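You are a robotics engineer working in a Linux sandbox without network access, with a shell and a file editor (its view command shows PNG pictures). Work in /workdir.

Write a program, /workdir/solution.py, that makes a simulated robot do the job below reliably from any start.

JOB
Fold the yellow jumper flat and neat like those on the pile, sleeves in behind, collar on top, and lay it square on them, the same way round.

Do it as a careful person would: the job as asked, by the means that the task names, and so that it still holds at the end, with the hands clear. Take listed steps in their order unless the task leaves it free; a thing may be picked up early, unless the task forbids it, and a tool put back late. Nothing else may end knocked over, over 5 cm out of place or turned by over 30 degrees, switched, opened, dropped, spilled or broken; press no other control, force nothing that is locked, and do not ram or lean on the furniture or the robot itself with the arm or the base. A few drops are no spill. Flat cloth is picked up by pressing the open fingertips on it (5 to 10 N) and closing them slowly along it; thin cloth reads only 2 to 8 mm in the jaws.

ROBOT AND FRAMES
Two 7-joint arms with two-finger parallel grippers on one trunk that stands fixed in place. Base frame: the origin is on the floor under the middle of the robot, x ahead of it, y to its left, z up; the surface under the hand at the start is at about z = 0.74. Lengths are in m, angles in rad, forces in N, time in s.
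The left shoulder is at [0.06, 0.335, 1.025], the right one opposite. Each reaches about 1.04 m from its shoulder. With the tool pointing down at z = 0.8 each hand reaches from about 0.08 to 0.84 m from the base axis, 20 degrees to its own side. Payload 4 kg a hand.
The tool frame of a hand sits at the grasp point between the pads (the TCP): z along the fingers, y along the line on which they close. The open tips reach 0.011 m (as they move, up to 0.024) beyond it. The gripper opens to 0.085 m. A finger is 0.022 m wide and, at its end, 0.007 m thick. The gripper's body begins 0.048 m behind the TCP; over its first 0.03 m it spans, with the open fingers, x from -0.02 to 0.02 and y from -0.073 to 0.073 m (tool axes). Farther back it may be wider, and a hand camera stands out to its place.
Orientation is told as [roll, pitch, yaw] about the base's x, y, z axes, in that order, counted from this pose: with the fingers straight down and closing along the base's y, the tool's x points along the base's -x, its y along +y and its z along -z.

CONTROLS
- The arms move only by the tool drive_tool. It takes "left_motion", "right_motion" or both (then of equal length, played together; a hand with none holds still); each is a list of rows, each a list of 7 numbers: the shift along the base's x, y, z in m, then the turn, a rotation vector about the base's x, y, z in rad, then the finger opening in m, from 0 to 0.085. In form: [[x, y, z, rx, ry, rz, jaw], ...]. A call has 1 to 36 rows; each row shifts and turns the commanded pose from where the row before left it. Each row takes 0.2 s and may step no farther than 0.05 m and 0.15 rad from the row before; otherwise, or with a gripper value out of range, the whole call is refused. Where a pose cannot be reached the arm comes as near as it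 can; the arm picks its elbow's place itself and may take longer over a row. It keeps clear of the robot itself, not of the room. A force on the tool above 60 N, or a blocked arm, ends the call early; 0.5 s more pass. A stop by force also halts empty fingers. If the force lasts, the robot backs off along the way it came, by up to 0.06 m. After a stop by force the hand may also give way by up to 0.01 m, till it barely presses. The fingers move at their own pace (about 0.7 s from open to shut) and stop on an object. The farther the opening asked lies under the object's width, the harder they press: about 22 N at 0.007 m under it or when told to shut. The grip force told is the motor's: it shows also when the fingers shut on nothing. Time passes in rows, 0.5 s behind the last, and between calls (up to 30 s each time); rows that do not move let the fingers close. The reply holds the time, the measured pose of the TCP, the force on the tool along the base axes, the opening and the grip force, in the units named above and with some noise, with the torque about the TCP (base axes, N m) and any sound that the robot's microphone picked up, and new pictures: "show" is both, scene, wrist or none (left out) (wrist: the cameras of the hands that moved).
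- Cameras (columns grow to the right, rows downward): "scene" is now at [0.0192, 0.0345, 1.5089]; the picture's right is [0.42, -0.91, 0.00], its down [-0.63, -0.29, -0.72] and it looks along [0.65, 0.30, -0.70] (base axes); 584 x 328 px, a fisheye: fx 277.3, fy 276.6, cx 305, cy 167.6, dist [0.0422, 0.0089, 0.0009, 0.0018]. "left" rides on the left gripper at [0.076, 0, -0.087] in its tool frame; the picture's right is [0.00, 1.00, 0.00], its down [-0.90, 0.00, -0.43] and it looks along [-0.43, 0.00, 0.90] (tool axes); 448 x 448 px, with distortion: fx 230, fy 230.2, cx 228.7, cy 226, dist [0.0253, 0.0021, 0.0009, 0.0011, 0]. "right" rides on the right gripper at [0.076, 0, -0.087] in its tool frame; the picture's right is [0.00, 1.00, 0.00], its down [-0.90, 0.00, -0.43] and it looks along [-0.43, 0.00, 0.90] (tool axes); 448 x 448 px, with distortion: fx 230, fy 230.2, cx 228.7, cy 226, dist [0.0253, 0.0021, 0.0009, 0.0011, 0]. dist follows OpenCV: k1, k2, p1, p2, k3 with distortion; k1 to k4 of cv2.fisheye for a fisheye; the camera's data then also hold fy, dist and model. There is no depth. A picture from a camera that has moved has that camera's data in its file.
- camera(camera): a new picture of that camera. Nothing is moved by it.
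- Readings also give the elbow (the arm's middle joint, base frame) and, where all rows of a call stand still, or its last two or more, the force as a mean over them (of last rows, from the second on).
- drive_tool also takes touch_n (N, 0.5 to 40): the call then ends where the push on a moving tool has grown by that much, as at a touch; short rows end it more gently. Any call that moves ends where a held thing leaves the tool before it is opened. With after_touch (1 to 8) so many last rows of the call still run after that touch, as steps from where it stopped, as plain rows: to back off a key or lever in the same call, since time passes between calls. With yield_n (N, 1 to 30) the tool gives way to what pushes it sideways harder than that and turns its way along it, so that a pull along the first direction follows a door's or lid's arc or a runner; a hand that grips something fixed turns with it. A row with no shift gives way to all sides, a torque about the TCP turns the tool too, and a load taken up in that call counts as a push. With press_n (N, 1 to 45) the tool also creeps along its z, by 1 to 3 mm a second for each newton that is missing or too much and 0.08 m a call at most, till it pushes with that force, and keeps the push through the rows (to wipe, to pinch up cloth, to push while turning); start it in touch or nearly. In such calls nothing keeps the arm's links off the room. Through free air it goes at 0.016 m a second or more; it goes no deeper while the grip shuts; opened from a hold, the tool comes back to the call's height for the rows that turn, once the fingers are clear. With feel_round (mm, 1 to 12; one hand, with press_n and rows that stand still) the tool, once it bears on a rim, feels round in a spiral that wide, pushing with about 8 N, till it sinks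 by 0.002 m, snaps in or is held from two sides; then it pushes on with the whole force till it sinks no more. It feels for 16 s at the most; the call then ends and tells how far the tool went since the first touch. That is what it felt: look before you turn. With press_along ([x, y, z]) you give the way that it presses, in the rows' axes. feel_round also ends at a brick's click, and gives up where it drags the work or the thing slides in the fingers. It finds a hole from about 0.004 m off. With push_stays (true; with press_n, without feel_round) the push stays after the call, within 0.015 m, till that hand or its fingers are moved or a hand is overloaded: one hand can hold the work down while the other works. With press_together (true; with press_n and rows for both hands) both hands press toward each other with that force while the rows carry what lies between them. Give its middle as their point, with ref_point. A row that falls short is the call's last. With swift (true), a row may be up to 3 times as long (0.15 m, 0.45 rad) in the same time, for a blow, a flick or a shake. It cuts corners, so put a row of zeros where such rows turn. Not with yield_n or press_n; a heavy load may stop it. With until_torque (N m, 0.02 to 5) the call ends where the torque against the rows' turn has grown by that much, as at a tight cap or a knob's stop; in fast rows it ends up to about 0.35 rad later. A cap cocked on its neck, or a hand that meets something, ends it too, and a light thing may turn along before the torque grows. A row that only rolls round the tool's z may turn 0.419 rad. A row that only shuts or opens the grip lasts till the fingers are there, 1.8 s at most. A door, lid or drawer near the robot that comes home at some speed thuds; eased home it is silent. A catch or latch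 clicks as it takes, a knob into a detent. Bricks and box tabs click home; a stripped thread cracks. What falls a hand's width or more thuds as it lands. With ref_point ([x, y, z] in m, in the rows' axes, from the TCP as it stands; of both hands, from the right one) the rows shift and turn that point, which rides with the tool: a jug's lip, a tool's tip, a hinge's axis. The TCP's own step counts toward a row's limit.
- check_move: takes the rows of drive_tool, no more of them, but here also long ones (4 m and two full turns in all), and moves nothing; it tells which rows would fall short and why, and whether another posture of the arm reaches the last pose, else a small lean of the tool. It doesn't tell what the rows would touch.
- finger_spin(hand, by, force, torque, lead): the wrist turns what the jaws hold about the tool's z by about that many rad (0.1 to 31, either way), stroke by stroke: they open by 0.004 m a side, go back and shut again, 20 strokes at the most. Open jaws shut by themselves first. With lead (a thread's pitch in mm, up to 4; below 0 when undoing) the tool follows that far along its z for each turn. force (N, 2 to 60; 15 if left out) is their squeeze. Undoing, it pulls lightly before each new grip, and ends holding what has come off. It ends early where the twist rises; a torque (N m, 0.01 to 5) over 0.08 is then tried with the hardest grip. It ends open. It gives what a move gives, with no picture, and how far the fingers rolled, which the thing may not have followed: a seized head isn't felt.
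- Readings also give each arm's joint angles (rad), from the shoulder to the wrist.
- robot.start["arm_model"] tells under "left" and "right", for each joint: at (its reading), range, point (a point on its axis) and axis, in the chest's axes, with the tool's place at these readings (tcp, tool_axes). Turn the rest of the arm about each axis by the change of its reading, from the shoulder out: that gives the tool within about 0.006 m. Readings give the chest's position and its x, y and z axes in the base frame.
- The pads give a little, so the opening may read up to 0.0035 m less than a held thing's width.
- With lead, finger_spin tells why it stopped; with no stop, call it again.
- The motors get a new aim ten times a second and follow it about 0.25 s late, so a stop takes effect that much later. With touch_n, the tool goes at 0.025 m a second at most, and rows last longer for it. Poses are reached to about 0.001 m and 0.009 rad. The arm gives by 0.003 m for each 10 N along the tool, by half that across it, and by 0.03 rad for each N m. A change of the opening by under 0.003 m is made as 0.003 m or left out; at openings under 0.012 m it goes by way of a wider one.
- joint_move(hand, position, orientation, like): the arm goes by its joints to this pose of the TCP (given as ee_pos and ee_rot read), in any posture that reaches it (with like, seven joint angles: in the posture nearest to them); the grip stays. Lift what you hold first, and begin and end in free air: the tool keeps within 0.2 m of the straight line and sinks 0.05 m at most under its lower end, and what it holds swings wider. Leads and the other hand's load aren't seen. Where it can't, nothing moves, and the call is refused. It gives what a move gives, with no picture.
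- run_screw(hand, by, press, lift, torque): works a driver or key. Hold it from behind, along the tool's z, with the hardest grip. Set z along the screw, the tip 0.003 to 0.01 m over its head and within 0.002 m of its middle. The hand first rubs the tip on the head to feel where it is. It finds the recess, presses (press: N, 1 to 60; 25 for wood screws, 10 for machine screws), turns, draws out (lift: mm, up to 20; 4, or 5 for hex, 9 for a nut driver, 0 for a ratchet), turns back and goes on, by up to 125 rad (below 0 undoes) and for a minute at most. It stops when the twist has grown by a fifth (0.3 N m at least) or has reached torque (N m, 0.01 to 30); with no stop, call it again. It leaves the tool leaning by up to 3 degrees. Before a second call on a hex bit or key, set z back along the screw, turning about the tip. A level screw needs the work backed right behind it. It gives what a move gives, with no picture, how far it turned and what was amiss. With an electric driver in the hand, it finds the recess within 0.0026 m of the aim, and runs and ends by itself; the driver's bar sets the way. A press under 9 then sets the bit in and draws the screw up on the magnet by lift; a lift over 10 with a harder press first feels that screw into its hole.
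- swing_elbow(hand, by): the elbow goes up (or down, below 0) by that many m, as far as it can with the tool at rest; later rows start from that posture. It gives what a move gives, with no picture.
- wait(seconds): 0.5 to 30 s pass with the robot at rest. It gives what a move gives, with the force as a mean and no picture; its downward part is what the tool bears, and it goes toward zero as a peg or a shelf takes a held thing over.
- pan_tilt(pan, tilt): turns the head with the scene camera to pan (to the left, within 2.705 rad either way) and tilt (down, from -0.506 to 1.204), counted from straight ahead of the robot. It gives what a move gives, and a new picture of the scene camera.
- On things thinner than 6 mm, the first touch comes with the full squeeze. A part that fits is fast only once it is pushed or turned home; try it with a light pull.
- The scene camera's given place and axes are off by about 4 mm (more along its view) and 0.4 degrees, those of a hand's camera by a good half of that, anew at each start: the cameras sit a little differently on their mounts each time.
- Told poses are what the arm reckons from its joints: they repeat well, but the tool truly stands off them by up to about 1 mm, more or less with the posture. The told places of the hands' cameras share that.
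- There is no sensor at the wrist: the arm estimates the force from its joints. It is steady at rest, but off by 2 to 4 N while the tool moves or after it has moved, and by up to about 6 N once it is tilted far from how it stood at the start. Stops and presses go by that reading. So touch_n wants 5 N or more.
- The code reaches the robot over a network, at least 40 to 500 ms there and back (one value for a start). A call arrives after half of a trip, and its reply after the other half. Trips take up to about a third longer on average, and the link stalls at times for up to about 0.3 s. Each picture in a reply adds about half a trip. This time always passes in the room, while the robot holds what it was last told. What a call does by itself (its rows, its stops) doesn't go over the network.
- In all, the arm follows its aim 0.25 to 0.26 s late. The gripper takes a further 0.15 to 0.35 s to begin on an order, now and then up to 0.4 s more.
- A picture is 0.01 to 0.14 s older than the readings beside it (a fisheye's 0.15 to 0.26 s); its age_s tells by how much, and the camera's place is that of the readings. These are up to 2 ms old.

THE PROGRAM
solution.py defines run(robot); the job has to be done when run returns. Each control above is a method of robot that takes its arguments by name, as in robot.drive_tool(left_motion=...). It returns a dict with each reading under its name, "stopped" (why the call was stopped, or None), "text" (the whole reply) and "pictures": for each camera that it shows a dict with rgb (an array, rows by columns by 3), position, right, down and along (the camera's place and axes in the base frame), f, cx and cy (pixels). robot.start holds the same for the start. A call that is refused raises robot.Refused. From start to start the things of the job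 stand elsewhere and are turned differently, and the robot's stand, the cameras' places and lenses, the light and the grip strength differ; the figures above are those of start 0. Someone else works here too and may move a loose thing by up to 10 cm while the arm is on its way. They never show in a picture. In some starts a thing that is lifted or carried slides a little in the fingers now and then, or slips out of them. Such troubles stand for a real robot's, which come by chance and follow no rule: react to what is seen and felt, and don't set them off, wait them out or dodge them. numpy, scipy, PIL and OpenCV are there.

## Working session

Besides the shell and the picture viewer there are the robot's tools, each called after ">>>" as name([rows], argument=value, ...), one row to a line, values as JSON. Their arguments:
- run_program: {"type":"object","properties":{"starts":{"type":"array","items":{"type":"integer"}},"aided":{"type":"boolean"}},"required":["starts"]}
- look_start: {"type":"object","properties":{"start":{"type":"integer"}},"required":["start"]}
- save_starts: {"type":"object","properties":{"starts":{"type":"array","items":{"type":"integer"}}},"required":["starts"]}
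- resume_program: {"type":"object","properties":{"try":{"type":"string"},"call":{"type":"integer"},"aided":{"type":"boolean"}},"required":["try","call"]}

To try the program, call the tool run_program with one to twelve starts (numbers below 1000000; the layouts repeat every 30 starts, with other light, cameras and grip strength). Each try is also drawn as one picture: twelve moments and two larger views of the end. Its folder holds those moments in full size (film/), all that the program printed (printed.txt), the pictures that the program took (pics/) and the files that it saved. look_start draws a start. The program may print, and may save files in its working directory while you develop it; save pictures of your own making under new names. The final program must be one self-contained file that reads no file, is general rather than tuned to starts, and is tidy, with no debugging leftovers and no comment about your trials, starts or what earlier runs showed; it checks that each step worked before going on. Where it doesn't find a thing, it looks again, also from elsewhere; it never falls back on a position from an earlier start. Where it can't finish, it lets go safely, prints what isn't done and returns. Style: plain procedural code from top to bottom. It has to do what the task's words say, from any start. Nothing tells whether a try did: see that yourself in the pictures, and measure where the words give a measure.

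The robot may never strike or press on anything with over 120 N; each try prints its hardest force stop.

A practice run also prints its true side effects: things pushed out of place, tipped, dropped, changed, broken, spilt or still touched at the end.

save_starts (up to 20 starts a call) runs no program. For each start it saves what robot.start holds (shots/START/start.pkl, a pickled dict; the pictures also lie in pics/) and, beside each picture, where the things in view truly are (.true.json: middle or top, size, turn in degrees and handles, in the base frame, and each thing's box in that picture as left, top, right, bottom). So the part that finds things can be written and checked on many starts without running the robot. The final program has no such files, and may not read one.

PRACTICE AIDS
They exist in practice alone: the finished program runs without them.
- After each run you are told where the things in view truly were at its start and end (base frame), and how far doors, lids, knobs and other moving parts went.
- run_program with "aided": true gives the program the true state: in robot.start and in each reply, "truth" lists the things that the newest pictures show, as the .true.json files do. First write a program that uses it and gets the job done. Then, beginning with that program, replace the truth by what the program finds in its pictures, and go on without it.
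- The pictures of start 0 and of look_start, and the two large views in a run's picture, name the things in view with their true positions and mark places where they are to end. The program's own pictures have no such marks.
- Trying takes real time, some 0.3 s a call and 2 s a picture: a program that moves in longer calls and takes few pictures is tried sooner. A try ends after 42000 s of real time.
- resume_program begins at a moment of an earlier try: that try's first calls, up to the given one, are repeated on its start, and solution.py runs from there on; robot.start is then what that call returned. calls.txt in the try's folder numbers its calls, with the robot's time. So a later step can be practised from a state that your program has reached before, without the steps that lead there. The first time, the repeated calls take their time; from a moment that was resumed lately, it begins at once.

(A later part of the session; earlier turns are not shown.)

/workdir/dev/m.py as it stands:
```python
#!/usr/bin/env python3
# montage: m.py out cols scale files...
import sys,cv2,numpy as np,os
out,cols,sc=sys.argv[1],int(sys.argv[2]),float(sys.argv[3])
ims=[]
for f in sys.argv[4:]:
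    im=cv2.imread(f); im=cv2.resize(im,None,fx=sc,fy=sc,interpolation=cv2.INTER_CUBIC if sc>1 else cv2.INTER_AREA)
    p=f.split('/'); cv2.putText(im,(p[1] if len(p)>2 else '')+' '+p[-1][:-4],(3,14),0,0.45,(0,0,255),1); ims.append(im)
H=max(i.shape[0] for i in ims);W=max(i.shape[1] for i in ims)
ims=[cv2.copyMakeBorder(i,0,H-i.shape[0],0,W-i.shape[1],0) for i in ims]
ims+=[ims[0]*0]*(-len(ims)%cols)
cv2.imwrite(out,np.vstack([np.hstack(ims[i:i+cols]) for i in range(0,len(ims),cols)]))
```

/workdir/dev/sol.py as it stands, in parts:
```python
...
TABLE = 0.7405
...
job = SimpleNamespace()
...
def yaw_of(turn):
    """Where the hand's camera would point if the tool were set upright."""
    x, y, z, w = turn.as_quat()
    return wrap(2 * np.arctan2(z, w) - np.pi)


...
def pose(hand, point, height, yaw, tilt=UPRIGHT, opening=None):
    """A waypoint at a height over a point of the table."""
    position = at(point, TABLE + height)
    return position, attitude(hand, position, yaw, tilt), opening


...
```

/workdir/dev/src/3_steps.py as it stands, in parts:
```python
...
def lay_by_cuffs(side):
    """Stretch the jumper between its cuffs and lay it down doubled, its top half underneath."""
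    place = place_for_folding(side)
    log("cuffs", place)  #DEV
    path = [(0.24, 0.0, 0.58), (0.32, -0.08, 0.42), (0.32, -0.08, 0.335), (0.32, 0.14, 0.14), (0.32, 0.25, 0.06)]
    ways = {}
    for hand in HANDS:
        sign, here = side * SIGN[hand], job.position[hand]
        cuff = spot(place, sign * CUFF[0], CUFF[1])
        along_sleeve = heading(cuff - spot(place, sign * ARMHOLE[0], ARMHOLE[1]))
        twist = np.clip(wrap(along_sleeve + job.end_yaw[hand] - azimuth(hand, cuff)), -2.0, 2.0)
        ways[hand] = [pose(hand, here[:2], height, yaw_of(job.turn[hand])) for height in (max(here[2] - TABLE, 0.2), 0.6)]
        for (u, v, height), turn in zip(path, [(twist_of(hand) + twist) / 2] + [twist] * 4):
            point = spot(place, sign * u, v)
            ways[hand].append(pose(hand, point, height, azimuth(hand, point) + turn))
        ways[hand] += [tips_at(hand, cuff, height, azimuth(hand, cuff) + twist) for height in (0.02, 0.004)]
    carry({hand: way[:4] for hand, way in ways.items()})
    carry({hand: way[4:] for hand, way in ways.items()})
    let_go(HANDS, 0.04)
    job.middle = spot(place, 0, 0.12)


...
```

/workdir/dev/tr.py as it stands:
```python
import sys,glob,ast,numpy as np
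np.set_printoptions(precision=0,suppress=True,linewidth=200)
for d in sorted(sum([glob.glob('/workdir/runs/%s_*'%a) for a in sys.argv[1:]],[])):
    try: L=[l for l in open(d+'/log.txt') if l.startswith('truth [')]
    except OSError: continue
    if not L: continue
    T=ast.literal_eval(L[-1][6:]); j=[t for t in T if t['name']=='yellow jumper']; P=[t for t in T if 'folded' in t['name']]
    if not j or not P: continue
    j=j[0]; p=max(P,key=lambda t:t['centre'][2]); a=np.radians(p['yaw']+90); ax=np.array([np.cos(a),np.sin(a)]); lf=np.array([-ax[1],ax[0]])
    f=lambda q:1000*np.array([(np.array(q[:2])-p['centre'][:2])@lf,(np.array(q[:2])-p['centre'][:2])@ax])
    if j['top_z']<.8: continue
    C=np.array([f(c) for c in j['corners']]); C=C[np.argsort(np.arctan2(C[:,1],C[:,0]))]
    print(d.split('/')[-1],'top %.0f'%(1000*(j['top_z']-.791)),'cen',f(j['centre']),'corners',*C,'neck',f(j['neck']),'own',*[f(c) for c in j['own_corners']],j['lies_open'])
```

```bash
cd /workdir; python3 dev/z.py /tmp/a.png 015 4 0.15 380 120:63:0.27 129:59:0.27 140:55:0.27 134:57:0.27 122:55:0.27 127:55:0.27 130:52:0.27; for s in 120 129 140 122 127; do echo == $s; awk '/^spine/{f=1} f&&/^(shift|GRIP|fold_in_half|turn_over|close_on|let_go)/{print} /^packet/{exit}' runs/015_start$s/log.txt | cut -c1-250; done; B=""; for s in 120 129 140 122 127 134; do B="$B $(ls runs/015_start$s/*fold_in_half_scene.png) $(ls runs/015_start$s/*turn_over_scene.png | tail -1)"; done; python3 dev/m.py /tmp/b.png 3 0.9 $B
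```

```text
== 120
shift [-0.     0.002] agreement 0.91365224
close_on t=417.4 real=2517  | r [0.405 0.304 0.767] err 0.004 F[-1, -1, 6] gap 6.6/3 j[1.1, 1.3, -0.0, 0.5, 0.1, 1.3, 0.2]
close_on t=418.9 real=2546  | r [0.405 0.302 0.771] err 0.000 F[2, 0, 0] gap 2.3/30 j[1.1, 1.3, -0.0, 0.5, 0.1, 1.3, 0.2]
GRIP r 2.3 lean 0.13 yaw off -0.00
fold_in_half t=421.4 real=2598  | r [0.406 0.293 0.779] err 0.001 F[-2, 2, 0] gap 2.3/30 j[0.8, 1.0, -0.3, 1.4, 0.0, 0.4, 0.4]
shift [ 0.002 -0.004] agreement 0.85609573
close_on t=429.4 real=2733  | l [0.43  0.41  0.766] err 0.003 F[-2, 0, 7] gap 4.7/4 j[-0.3, 0.6, -0.0, 2.2, -0.1, 0.2, -1.0]
close_on t=430.8 real=2758  | l [0.43  0.41  0.771] err 0.001 F[0, -1, 0] gap 2.3/30 j[-0.3, 0.6, -0.0, 2.2, -0.1, 0.2, -1.0]
GRIP l 2.3 lean 0.13 yaw off 0.00
fold_in_half t=432.0 real=2778  | l [0.434 0.415 0.779] err 0.002 F[0, -1, -1] gap 2.3/30 j[-0.5, 0.7, -0.2, 1.9, -0.1, 0.7, -0.9] | r [0.407 0.297 0.778] err 0.001 F[-1, 1, 1] gap 2.3/30 j[1.0, 1.1, -0.2, 1.0, 0.1, 0.8, 0.3]
turn_over t=434.3 real=2822  | l [0.608 0.385 0.89 ] err 0.002 F[1, 0, 0] gap 2.3/30 j[-0.2, 1.0, -0.1, 0.8, -0.1, 1.7, -1.2] | r [0.572 0.262 0.883] err 0.001 F[-1, 2, 1] gap 2.3/29 j[0.8, 1.1, -0.2, 0.5, 0.1, 1.2, 0.6]
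turn_over t=435.8 real=2852  | l [0.71  0.366 0.781] err 0.002 F[1, -2, 1] gap 2.3/31 j[-0.2, 1.3, -0.1, 0.5, -0.1, 1.6, -1.2] | r [0.676 0.238 0.783] err 0.003 F[-1, 2, 2] gap 2.3/29 j[0.6, 1.3, -0.2, 0.6, 0.0, 0.8, 0.7]
let_go t=439.0 real=2909  | l [0.729 0.363 0.89 ] err 0.000 F[1, 0, 0] gap 22.2/0 j[-0.2, 1.1, -0.1, 0.5, -0.1, 1.6, -1.3] | r [0.696 0.234 0.892] err 0.002 F[0, 1, 2] gap 23.0/0 j[0.6, 1.2, -0.3, 0.5, 0.0, 1.0, 0.8]
== 129
shift [-0.002  0.002] agreement 0.916612
close_on t=379.9 real=2287  | r [0.328 0.412 0.769] err 0.006 F[0, 1, 4] gap 5.4/4 j[1.2, 1.3, -0.4, 0.6, 0.5, 1.0, -0.1]
close_on t=381.6 real=2315  | r [0.329 0.411 0.772] err 0.000 F[0, 1, -1] gap 3.1/23 j[1.2, 1.3, -0.4, 0.6, 0.5, 1.1, -0.1]
GRIP r 3.1 lean 0.30 yaw off 0.00
fold_in_half t=383.0 real=2336  | r [0.33  0.407 0.78 ] err 0.001 F[0, 1, -1] gap 3.1/23 j[1.0, 1.2, -0.6, 1.0, 0.7, 0.6, -0.3]
shift [-0.004 -0.004] agreement 0.85236317
close_on t=390.8 real=2445  | l [0.356 0.523 0.767] err 0.004 F[-3, 2, 8] gap 2.4/23 j[-0.6, 0.6, 0.1, 2.3, -0.5, 0.2, -0.2]
close_on t=391.7 real=2459  | l [0.356 0.522 0.772] err 0.001 F[-1, 1, -1] gap 2.4/23 j[-0.6, 0.6, 0.1, 2.2, -0.5, 0.3, -0.2]
GRIP l 2.4 lean 0.13 yaw off 0.00
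fold_in_half t=393.0 real=2481  | l [0.36  0.526 0.778] err 0.001 F[-1, 1, -2] gap 2.4/23 j[-0.7, 0.7, 0.0, 2.0, -0.2, 0.7, -0.4] | r [0.331 0.41  0.779] err 0.001 F[-1, 0, 0] gap 3.1/23 j[1.1, 1.3, -0.5, 0.6, 0.5, 1.1, -0.0]
turn_over t=395.9 real=2529  | l [0.551 0.48  0.901] err 0.001 F[-1, -1, 0] gap 2.4/23 j[-0.3, 0.9, 0.1, 1.0, -0.1, 1.7, -0.9] | r [0.511 0.36  0.898] err 0.002 F[-1, 0, -2] gap 3.1/23 j[0.9, 1.2, -0.5, 0.5, 0.5, 1.1, 0.2]
turn_over t=397.6 real=2564  | l [0.666 0.453 0.78 ] err 0.001 F[-1, 0, -1] gap 2.4/23 j[-0.2, 1.3, 0.1, 0.6, -0.2, 1.6, -1.0] | r [0.626 0.326 0.781] err 0.001 F[-1, 1, 0] gap 3.1/23 j[0.7, 1.3, -0.6, 0.6, 0.6, 0.7, 0.3]
let_go t=401.4 real=2646  | l [0.685 0.449 0.89 ] err 0.000 F[-1, 0, -1] gap 23.1/0 j[-0.2, 1.1, 0.1, 0.5, -0.2, 1.7, -1.0] | r [0.646 0.319 0.89 ] err 0.002 F[-2, -1, -2] gap 23.1/0 j[0.7, 1.2, -0.6, 0.5, 0.5, 0.9, 0.4]
== 140
shift [-0. -0.] agreement 0.91193724
close_on t=397.2 real=2401  | r [0.349 0.317 0.767] err 0.006 F[-3, -2, 7] gap 3.2/27 j[1.2, 1.2, -0.2, 0.6, 0.3, 1.3, -0.2]
close_on t=398.3 real=2418  | r [0.349 0.315 0.77 ] err 0.001 F[-1, -2, 1] gap 3.2/26 j[1.2, 1.2, -0.2, 0.6, 0.3, 1.3, -0.2]
GRIP r 3.2 lean 0.13 yaw off 0.00
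fold_in_half t=400.5 real=2446  | r [0.347 0.306 0.779] err 0.002 F[-1, -2, -1] gap 3.2/27 j[1.0, 0.9, -0.3, 1.5, 0.7, 0.3, -0.6]
shift [-0.006 -0.008] agreement 0.8639509
close_on t=410.5 real=2591  | l [0.392 0.412 0.766] err 0.003 F[-2, 2, 5] gap 2.9/27 j[-0.4, 0.6, -0.1, 2.3, -0.3, 0.2, -0.5]
close_on t=411.6 real=2620  | l [0.391 0.411 0.771] err 0.001 F[-1, 0, -2] gap 2.4/26 j[-0.4, 0.6, -0.1, 2.3, -0.3, 0.2, -0.5]
GRIP l 2.4 lean 0.13 yaw off 0.00
fold_in_half t=413.9 real=2666  | l [0.395 0.415 0.779] err 0.001 F[-2, 0, -3] gap 2.4/27 j[-0.5, 0.7, -0.1, 2.0, -0.2, 0.7, -0.6] | r [0.35  0.31  0.779] err 0.002 F[0, -3, 0] gap 3.2/26 j[1.0, 1.1, -0.4, 1.1, 0.5, 0.8, -0.3]
turn_over t=417.1 real=2720  | l [0.578 0.332 0.904] err 0.001 F[0, 1, 1] gap 2.4/27 j[-0.1, 0.9, -0.0, 1.0, -0.1, 1.7, -1.1] | r [0.53  0.225 0.903] err 0.003 F[-3, -1, -2] gap 3.2/27 j[0.6, 1.2, -0.6, 0.5, 0.2, 1.4, 0.3]
turn_over t=419.8 real=2769  | l [0.688 0.285 0.78 ] err 0.001 F[1, -1, -1] gap 2.4/26 j[-0.0, 1.3, -0.0, 0.5, -0.1, 1.6, -1.1] | r [0.635 0.17  0.78 ] err 0.001 F[-2, -1, 3] gap 3.2/27 j[0.5, 1.3, -0.5, 0.5, 0.3, 1.2, 0.4]
let_go t=423.7 real=2818  | l [0.706 0.276 0.889] err 0.001 F[-1, 0, 0] gap 22.4/0 j[0.0, 1.1, -0.0, 0.5, -0.1, 1.7, -1.2] | r [0.653 0.161 0.89 ] err 0.002 F[-2, -3, -1] gap 23.2/0 j[0.5, 1.2, -0.6, 0.5, 0.3, 1.2, 0.4]
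== 122
shift [-0.004 -0.002] agreement 0.91979295
close_on t=329.8 real=2062  | r [0.423 0.239 0.767] err 0.004 F[0, 0, 6] gap 2.3/28 j[1.0, 1.2, -0.2, 0.8, 0.3, 1.2, -0.2]
close_on t=330.7 real=2076  | r [0.422 0.238 0.771] err 0.001 F[0, 0, 1] gap 2.3/28 j[1.0, 1.2, -0.2, 0.8, 0.3, 1.2, -0.2]
GRIP r 2.3 lean 0.13 yaw off 0.00
fold_in_half t=332.4 real=2101  | r [0.419 0.228 0.779] err 0.001 F[0, 0, -1] gap 2.3/27 j[0.9, 0.9, -0.2, 1.6, 0.8, 0.2, -0.8]
shift [-0.    -0.006] agreement 0.86522305
close_on t=339.3 real=2217  | l [0.493 0.331 0.768] err 0.004 F[-1, 0, 8] gap 3.6/27 j[-0.0, 0.7, 0.1, 2.0, -0.3, 0.4, -0.6]
close_on t=340.2 real=2233  | l [0.492 0.331 0.772] err 0.001 F[0, 1, 4] gap 3.6/27 j[-0.0, 0.7, 0.1, 2.0, -0.3, 0.4, -0.6]
GRIP l 3.6 lean 0.13 yaw off -0.00
fold_in_half t=341.3 real=2253  | l [0.498 0.334 0.779] err 0.001 F[2, 1, 2] gap 3.6/27 j[-0.2, 0.8, -0.1, 1.7, -0.1, 0.8, -0.7] | r [0.421 0.233 0.778] err 0.001 F[0, -1, 0] gap 2.3/27 j[0.8, 1.0, -0.4, 1.3, 0.5, 0.7, -0.4]
turn_over t=344.1 real=2302  | l [0.655 0.227 0.896] err 0.000 F[1, 0, 3] gap 3.6/28 j[0.1, 1.1, -0.0, 0.5, -0.1, 1.8, -1.1] | r [0.577 0.122 0.897] err 0.000 F[0, -1, -1] gap 2.3/28 j[0.3, 1.0, -0.7, 0.9, 0.3, 1.2, 0.2]
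turn_over t=345.7 real=2329  | l [0.746 0.165 0.779] err 0.001 F[1, 2, 2] gap 3.6/28 j[0.1, 1.3, -0.1, 0.5, -0.2, 1.4, -1.1] | r [0.673 0.053 0.783] err 0.000 F[0, -1, 0] gap 2.3/28 j[0.2, 1.4, -0.7, 0.5, 0.2, 1.3, 0.5]
let_go t=348.4 real=2370  | l [0.763 0.153 0.89 ] err 0.001 F[0, -1, 2] gap 22.4/0 j[0.1, 1.1, -0.1, 0.5, -0.2, 1.4, -1.1] | r [0.689 0.041 0.891] err 0.001 F[-1, 0, 0] gap 23.1/0 j[0.2, 1.2, -0.8, 0.5, 0.2, 1.4, 0.5]
== 127
shift [-0. -0.] agreement 0.91740215
close_on t=328.2 real=2001  | r [0.435 0.23  0.768] err 0.005 F[0, -2, 6] gap 2.5/38 j[0.9, 1.2, -0.4, 0.8, 0.5, 1.3, -0.4]
close_on t=328.9 real=2013  | r [0.435 0.228 0.771] err 0.001 F[-1, -3, 1] gap 2.5/38 j[0.9, 1.2, -0.4, 0.8, 0.5, 1.3, -0.4]
GRIP r 2.5 lean 0.13 yaw off 0.00
fold_in_half t=330.6 real=2035  | r [0.43  0.219 0.78 ] err 0.001 F[0, -3, -2] gap 2.5/38 j[0.8, 0.9, -0.3, 1.6, 1.1, 0.3, -1.2]
shift [ 0.002 -0.01 ] agreement 0.86429703
close_on t=338.3 real=2129  | l [0.516 0.305 0.767] err 0.003 F[0, 2, 6] gap 2.7/17 j[0.1, 0.7, 0.1, 1.9, -0.4, 0.4, -0.5]
close_on t=339.1 real=2142  | l [0.515 0.305 0.773] err 0.002 F[1, 2, 1] gap 2.7/18 j[0.1, 0.7, 0.1, 1.9, -0.4, 0.5, -0.5]
GRIP l 2.7 lean 0.13 yaw off 0.00
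fold_in_half t=341.1 real=2174  | l [0.52  0.306 0.778] err 0.001 F[2, 0, -1] gap 2.7/17 j[-0.1, 0.8, -0.0, 1.6, -0.2, 0.9, -0.6] | r [0.434 0.222 0.779] err 0.001 F[2, -1, 0] gap 2.5/38 j[0.7, 1.1, -0.6, 1.3, 0.8, 0.8, -0.7]
turn_over t=343.1 real=2207  | l [0.663 0.18  0.897] err 0.002 F[0, -1, -3] gap 2.7/18 j[0.2, 1.1, 0.0, 0.5, -0.2, 1.7, -1.0] | r [0.575 0.089 0.9  ] err 0.002 F[0, -1, 1] gap 2.5/38 j[0.1, 1.1, -1.0, 1.1, 0.5, 1.1, -0.0]
turn_over t=345.3 real=2247  | l [0.749 0.104 0.781] err 0.001 F[1, 0, 0] gap 2.7/18 j[0.2, 1.3, -0.0, 0.5, -0.3, 1.3, -1.0] | r [0.667 0.007 0.783] err 0.001 F[1, -2, 2] gap 2.5/38 j[0.0, 1.4, -1.0, 0.7, 0.5, 1.3, 0.4]
let_go t=348.6 real=2293  | l [0.764 0.09  0.89 ] err 0.001 F[1, 1, 1] gap 22.7/0 j[0.2, 1.1, -0.0, 0.5, -0.3, 1.4, -1.0] | r [ 0.681 -0.008  0.889] err 0.001 F[0, -2, 0] gap 22.5/0 j[0.1, 1.3, -1.0, 0.5, 0.4, 1.5, 0.4]
```

View /tmp/a.png

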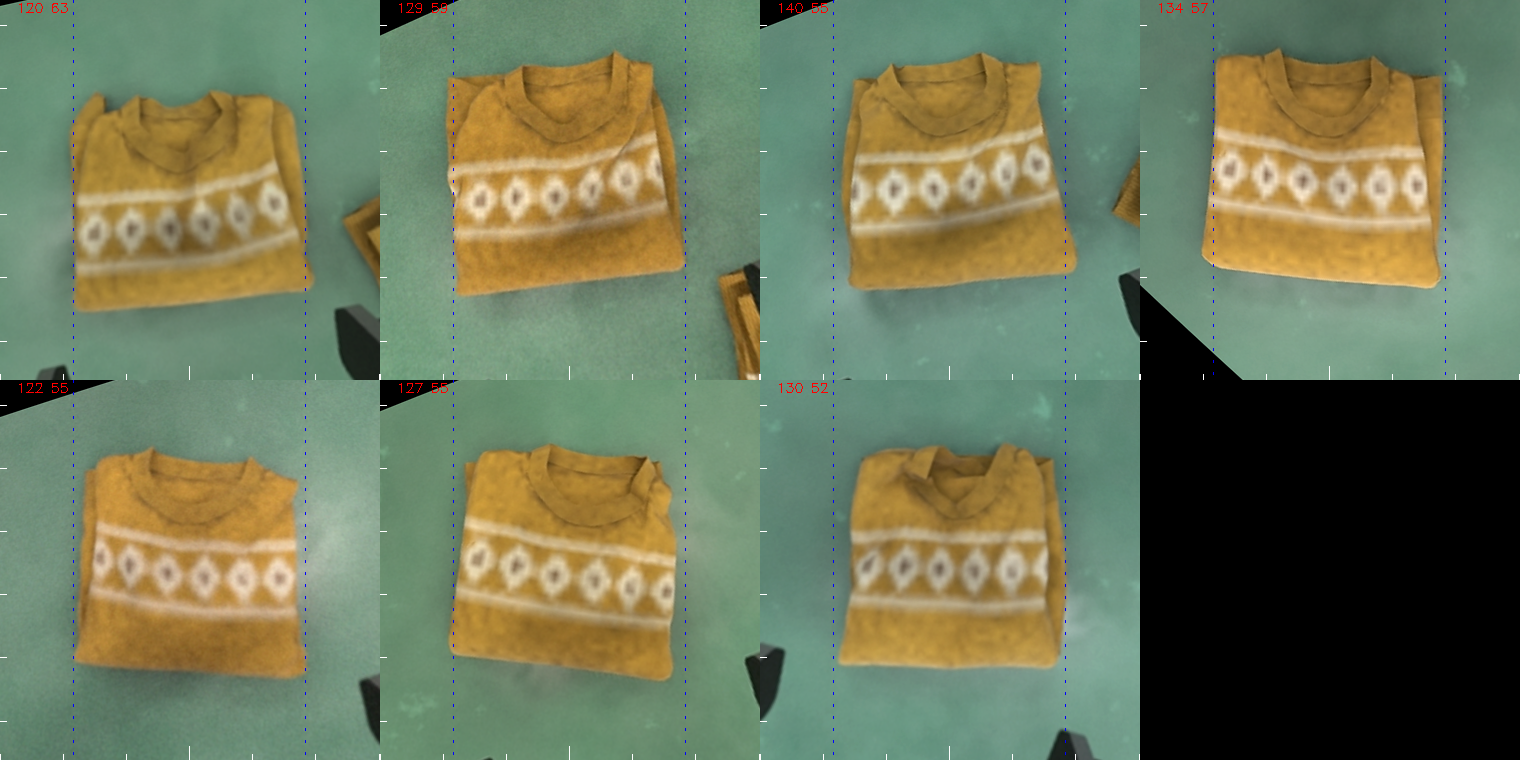

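```bash
cd /workdir/dev; python3 - <<'E'
p='src/3_steps.py'; s=open(p).read()
a='''        ways[hand] = [pose(hand, here[:2], height, yaw_of(job.turn[hand])) for height in (max(here[2] - TABLE, 0.2), 0.6)]
'''
b='''        heights = (max(here[2] - TABLE, 0.2), 0.6)
        ways[hand] = [pose(hand, here[:2], height, yaw_of(job.turn[hand])) for height in heights]
'''
assert a in s; open(p,'w').write(s.replace(a,b))
E
python3 build.py dev /workdir/dev/sol.py; python3 mock.py 1 2>&1 | tail -2; python3 build.py; cp -r src src_016
```

```text
real 12
1 t 321 held 104 far {} near {'slide0': 0.17, 'pat_down.press_on pile': -0.012, 'pat_down pile': -0.012}
```

>>> run_program(starts=[121,124,126,128,131,133,136,137,142,145,147,149], aided=true)

```text
start 121: the program ran to its end; ended at 864 s after 323 calls; force stops 0; side effects: none; picture: runs/016_start121/film.png
truly, at the start (base frame, m): yellow jumper middle [0.569, 0.179, 0.764], its own corners (two of the hem, then the upper outer ends) [[0.61, 0.268, 0.745], [0.63, 0.071, 0.743], [0.581, 0.131, 0.748], [0.516, 0.19, 0.743]], the middle of its top edge [0.639, 0.183, 0.741], 20% lying open; folded yellow jumper middle [0.511, -0.242, 0.778], turned -87.0 degrees; folded yellow jumper middle [0.516, -0.234, 0.753], turned -90.0 degrees
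truly, at the end (base frame, m): yellow jumper middle [0.658, 0.174, 0.745], its own corners (two of the hem, then the upper outer ends) [[0.67, 0.508, 0.744], [0.714, -0.145, 0.744], [0.535, 0.015, 0.741], [0.522, 0.321, 0.741]], the middle of its top edge [0.487, 0.161, 0.742], 91% lying open; scarf middle [0.558, -0.65, 0.803], its own corners [[0.786, -0.757, 0.803], [0.792, -0.569, 0.803], [0.334, -0.549, 0.803], [0.328, -0.737, 0.803]], 100% lying open; folded yellow jumper middle [0.512, -0.243, 0.778], turned -86.0 degrees; folded yellow jumper middle [0.515, -0.234, 0.753], turned -89.0 degrees
the jumper does not lie square on the pile
the trailing end does not show
the trailing end does not show
a hand did not get where it was sent
real 6650

start 124: the program ran to its end; ended at 681 s after 255 calls; force stops 0; side effects: none; picture: runs/016_start124/film.png
truly, at the start (base frame, m): yellow jumper middle [0.507, 0.177, 0.764], its own corners (two of the hem, then the upper outer ends) [[0.553, 0.263, 0.745], [0.561, 0.066, 0.743], [0.516, 0.128, 0.748], [0.455, 0.19, 0.743]], the middle of its top edge [0.577, 0.177, 0.741], 20% lying open; folded yellow jumper middle [0.536, -0.083, 0.778], turned -91.0 degrees; folded yellow jumper middle [0.544, -0.075, 0.753], turned -94.0 degrees
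truly, at the end (base frame, m): yellow jumper middle [0.67, 0.307, 0.745], its own corners (two of the hem, then the upper outer ends) [[0.647, 0.646, 0.744], [0.752, 0.013, 0.749], [0.593, 0.149, 0.741], [0.522, 0.435, 0.741]], the middle of its top edge [0.503, 0.268, 0.744], 84% lying open; scarf middle [0.458, -0.65, 0.803], its own corners [[0.686, -0.757, 0.803], [0.692, -0.569, 0.803], [0.234, -0.549, 0.803], [0.228, -0.737, 0.803]], 100% lying open
the top of the packet lies askew
the trailing end does not show
real 5115

start 126: the program ran to its end; ended at 451 s after 179 calls; force stops 0; side effects: none; picture: runs/016_start126/film.png
truly, at the start (base frame, m): yellow jumper middle [0.471, 0.032, 0.764], its own corners (two of the hem, then the upper outer ends) [[0.469, 0.13, 0.745], [0.572, -0.039, 0.743], [0.502, -0.006, 0.749], [0.418, 0.018, 0.743]], the middle of its top edge [0.532, 0.066, 0.741], 20% lying open; folded yellow jumper middle [0.471, -0.343, 0.778], turned -113.0 degrees; folded yellow jumper middle [0.474, -0.339, 0.753], turned -116.0 degrees
truly, at the end (base frame, m): yellow jumper middle [0.455, -0.335, 0.805], its own corners (two of the hem, then the upper outer ends) [[0.476, -0.397, 0.803], [0.505, -0.313, 0.801], [0.489, -0.381, 0.796], [0.528, -0.333, 0.796]], the middle of its top edge [0.551, -0.392, 0.792], 23% lying open; folded yellow jumper middle [0.471, -0.343, 0.778], turned -114.0 degrees; folded yellow jumper middle [0.474, -0.339, 0.753], turned -116.0 degrees
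The jumper lies folded on the pile.
a hand did not get where it was sent
real 3114

start 128: the program ran to its end; ended at 491 s after 188 calls; force stops 0; side effects: none; picture: runs/016_start128/film.png
truly, at the start (base frame, m): yellow jumper middle [0.636, 0.342, 0.764], its own corners (two of the hem, then the upper outer ends) [[0.645, 0.44, 0.745], [0.728, 0.26, 0.743], [0.662, 0.301, 0.748], [0.581, 0.335, 0.743]], the middle of its top edge [0.7, 0.369, 0.741], 20% lying open; folded yellow jumper middle [0.576, -0.05, 0.778], turned -61.0 degrees; folded yellow jumper middle [0.575, -0.033, 0.753], turned -64.0 degrees
truly, at the end (base frame, m): yellow jumper middle [0.561, -0.058, 0.805], its own corners (two of the hem, then the upper outer ends) [[0.632, -0.085, 0.804], [0.586, -0.01, 0.799], [0.619, -0.047, 0.798], [0.601, -0.02, 0.798]], the middle of its top edge [0.652, -0.001, 0.792], 22% lying open; scarf middle [0.608, -0.5, 0.803], its own corners [[0.836, -0.607, 0.803], [0.842, -0.419, 0.803], [0.384, -0.399, 0.803], [0.378, -0.587, 0.803]], 100% lying open
The jumper lies folded on the pile.
real 3158

start 131: the program ran to its end; ended at 476 s after 183 calls; force stops 0; side effects: none; picture: runs/016_start131/film.png
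truly, at the start (base frame, m): yellow jumper middle [0.514, 0.316, 0.764], its own corners (two of the hem, then the upper outer ends) [[0.565, 0.4, 0.745], [0.561, 0.202, 0.743], [0.52, 0.268, 0.749], [0.462, 0.333, 0.743]], the middle of its top edge [0.584, 0.312, 0.741], 20% lying open; folded yellow jumper middle [0.449, -0.005, 0.778], turned -91.0 degrees; folded yellow jumper middle [0.457, 0.003, 0.753], turned -93.0 degrees
truly, at the end (base frame, m): yellow jumper middle [0.428, -0.008, 0.805], its own corners (two of the hem, then the upper outer ends) [[0.472, -0.084, 0.806], [0.479, 0.029, 0.806], [0.492, -0.017, 0.797], [0.449, 0.049, 0.809]], the middle of its top edge [0.537, -0.002, 0.793], 22% lying open; scarf middle [0.508, -0.45, 0.803], its own corners [[0.736, -0.557, 0.803], [0.742, -0.369, 0.803], [0.284, -0.349, 0.803], [0.278, -0.537, 0.803]], 100% lying open
The jumper lies folded on the pile.
real 3322

start 133: the program ran to its end; ended at 544 s after 188 calls; force stops 0; side effects: none; picture: runs/016_start133/film.png
truly, at the start (base frame, m): yellow jumper middle [0.53, 0.35, 0.764], its own corners (two of the hem, then the upper outer ends) [[0.503, 0.444, 0.745], [0.646, 0.307, 0.743], [0.57, 0.321, 0.749], [0.482, 0.323, 0.743]], the middle of its top edge [0.58, 0.399, 0.741], 20% lying open; folded yellow jumper middle [0.451, 0.055, 0.778], turned -97.0 degrees; folded yellow jumper middle [0.459, 0.061, 0.753], turned -100.0 degrees
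truly, at the end (base frame, m): yellow jumper middle [0.434, 0.058, 0.805], its own corners (two of the hem, then the upper outer ends) [[0.463, -0.002, 0.804], [0.497, 0.083, 0.797], [0.486, 0.05, 0.799], [0.466, 0.135, 0.807]], the middle of its top edge [0.538, 0.028, 0.792], 22% lying open; scarf middle [0.508, -0.5, 0.803], its own corners [[0.736, -0.607, 0.803], [0.742, -0.419, 0.803], [0.284, -0.399, 0.803], [0.278, -0.587, 0.803]], 100% lying open
a hand did not get where it was sent
The jumper lies folded on the pile.
real 3511

start 136: the program ran to its end; ended at 451 s after 182 calls; force stops 0; side effects: none; picture: runs/016_start136/film.png
truly, at the start (base frame, m): yellow jumper middle [0.529, -0.02, 0.764], its own corners (two of the hem, then the upper outer ends) [[0.529, 0.078, 0.745], [0.629, -0.093, 0.743], [0.56, -0.059, 0.749], [0.476, -0.033, 0.743]], the middle of its top edge [0.591, 0.013, 0.741], 20% lying open; folded yellow jumper middle [0.505, -0.405, 0.778], turned -86.0 degrees; folded yellow jumper middle [0.509, -0.397, 0.753], turned -89.0 degrees
truly, at the end (base frame, m): yellow jumper middle [0.489, -0.408, 0.806], its own corners (two of the hem, then the upper outer ends) [[0.541, -0.469, 0.804], [0.529, -0.369, 0.806], [0.554, -0.44, 0.799], [0.524, -0.361, 0.806]], the middle of its top edge [0.597, -0.407, 0.791], 21% lying open; folded yellow jumper middle [0.505, -0.405, 0.778], turned -86.0 degrees; folded yellow jumper middle [0.509, -0.397, 0.753], turned -89.0 degrees
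The jumper lies folded on the pile.
a hand did not get where it was sent
real 3131

start 137: the program ran to its end; ended at 437 s after 185 calls; force stops 0; side effects: none; picture: runs/016_start137/film.png
truly, at the start (base frame, m): yellow jumper middle [0.619, -0.091, 0.764], its own corners (two of the hem, then the upper outer ends) [[0.642, -0.186, 0.745], [0.505, -0.044, 0.743], [0.58, -0.06, 0.749], [0.667, -0.066, 0.743]], the middle of its top edge [0.567, -0.138, 0.741], 20% lying open; folded yellow jumper middle [0.691, 0.31, 0.778], turned 86.0 degrees; folded yellow jumper middle [0.683, 0.303, 0.753], turned 83.0 degrees; sealed box of size dots middle [0.27, 0.47, 0.77], turned 95.0 degrees
truly, at the end (base frame, m): yellow jumper middle [0.705, 0.313, 0.806], its own corners (two of the hem, then the upper outer ends) [[0.671, 0.371, 0.797], [0.665, 0.271, 0.808], [0.661, 0.342, 0.798], [0.647, 0.284, 0.796]], the middle of its top edge [0.603, 0.319, 0.793], 22% lying open; sealed box of size dots middle [0.27, 0.47, 0.77], turned 95.0 degrees; scarf middle [0.642, 0.75, 0.803], its own corners [[0.414, 0.857, 0.803], [0.408, 0.669, 0.803], [0.866, 0.649, 0.803], [0.872, 0.837, 0.803]], 100% lying open
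The jumper lies folded on the pile.
real 3040

start 142: the program ran to its end; ended at 443 s after 174 calls; force stops 0; side effects: none; picture: runs/016_start142/film.png
truly, at the start (base frame, m): yellow jumper middle [0.408, -0.068, 0.764], its own corners (two of the hem, then the upper outer ends) [[0.433, 0.027, 0.745], [0.486, -0.164, 0.743], [0.427, -0.113, 0.749], [0.353, -0.066, 0.743]], the middle of its top edge [0.476, -0.052, 0.741], 20% lying open; folded yellow jumper middle [0.385, -0.313, 0.778], turned -82.0 degrees; folded yellow jumper middle [0.387, -0.299, 0.753], turned -85.0 degrees
truly, at the end (base frame, m): yellow jumper middle [0.37, -0.318, 0.806], its own corners (two of the hem, then the upper outer ends) [[0.43, -0.373, 0.81], [0.404, -0.288, 0.8], [0.421, -0.339, 0.796], [0.402, -0.291, 0.805]], the middle of its top edge [0.475, -0.297, 0.795], 23% lying open; folded yellow jumper middle [0.385, -0.313, 0.778], turned -82.0 degrees; folded yellow jumper middle [0.387, -0.299, 0.753], turned -85.0 degrees
The jumper lies folded on the pile.
a hand did not get where it was sent
real 3057

start 145: the program ran to its end; ended at 447 s after 179 calls; force stops 0; side effects: none; picture: runs/016_start145/film.png
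truly, at the start (base frame, m): yellow jumper middle [0.481, -0.194, 0.764], its own corners (two of the hem, then the upper outer ends) [[0.481, -0.096, 0.745], [0.58, -0.268, 0.743], [0.511, -0.233, 0.749], [0.427, -0.207, 0.743]], the middle of its top edge [0.542, -0.162, 0.741], 20% lying open; folded yellow jumper middle [0.536, -0.477, 0.778], turned -59.0 degrees; folded yellow jumper middle [0.536, -0.46, 0.753], turned -62.0 degrees
truly, at the end (base frame, m): yellow jumper middle [0.523, -0.489, 0.805], its own corners (two of the hem, then the upper outer ends) [[0.592, -0.488, 0.802], [0.541, -0.442, 0.801], [0.584, -0.472, 0.796], [0.522, -0.454, 0.8]], the middle of its top edge [0.604, -0.428, 0.796], 22% lying open; folded yellow jumper middle [0.536, -0.477, 0.778], turned -59.0 degrees; folded yellow jumper middle [0.536, -0.46, 0.753], turned -62.0 degrees; scarf middle [0.458, -0.95, 0.803], its own corners [[0.687, -1.057, 0.803], [0.693, -0.869, 0.803], [0.234, -0.849, 0.803], [0.228, -1.037, 0.803]], 100% lying open
The jumper lies folded on the pile.
real 3002

start 147: the program ran to its end; ended at 979 s after 397 calls; force stops 0; side effects: none; picture: runs/016_start147/film.png
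truly, at the start (base frame, m): yellow jumper middle [0.515, 0.338, 0.764], its own corners (two of the hem, then the upper outer ends) [[0.556, 0.427, 0.745], [0.575, 0.23, 0.743], [0.527, 0.29, 0.749], [0.462, 0.349, 0.743]], the middle of its top edge [0.585, 0.342, 0.741], 20% lying open; folded yellow jumper middle [0.516, -0.028, 0.778], turned -86.0 degrees; folded yellow jumper middle [0.519, -0.019, 0.753], turned -88.0 degrees
truly, at the end (base frame, m): yellow jumper middle [0.495, -0.024, 0.805], its own corners (two of the hem, then the upper outer ends) [[0.546, -0.059, 0.799], [0.549, 0.023, 0.796], [0.566, -0.043, 0.796], [0.541, -0.004, 0.8]], the middle of its top edge [0.604, -0.012, 0.793], 22% lying open; scarf middle [0.508, -0.5, 0.803], its own corners [[0.736, -0.607, 0.803], [0.742, -0.419, 0.803], [0.284, -0.399, 0.803], [0.278, -0.587, 0.803]], 100% lying open
the top of the packet lies askew
the trailing end does not show
the trailing end does not show
The jumper lies folded on the pile.
real 6908

start 149: the program ran to its end; ended at 483 s after 187 calls; force stops 0; side effects: none; picture: runs/016_start149/film.png
truly, at the start (base frame, m): yellow jumper middle [0.467, 0.406, 0.764], its own corners (two of the hem, then the upper outer ends) [[0.515, 0.491, 0.745], [0.516, 0.294, 0.743], [0.473, 0.358, 0.749], [0.414, 0.422, 0.743]], the middle of its top edge [0.536, 0.404, 0.741], 20% lying open; folded yellow jumper middle [0.553, -0.028, 0.778], turned -70.0 degrees; folded yellow jumper middle [0.553, -0.008, 0.753], turned -72.0 degrees
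truly, at the end (base frame, m): yellow jumper middle [0.538, -0.022, 0.805], its own corners (two of the hem, then the upper outer ends) [[0.599, -0.039, 0.799], [0.58, 0.022, 0.801], [0.604, -0.004, 0.796], [0.533, 0.046, 0.804]], the middle of its top edge [0.629, 0.03, 0.792], 23% lying open; scarf middle [0.458, -0.45, 0.803], its own corners [[0.686, -0.557, 0.803], [0.692, -0.369, 0.803], [0.234, -0.349, 0.803], [0.228, -0.537, 0.803]], 100% lying open
The jumper lies folded on the pile.
real 3571
```

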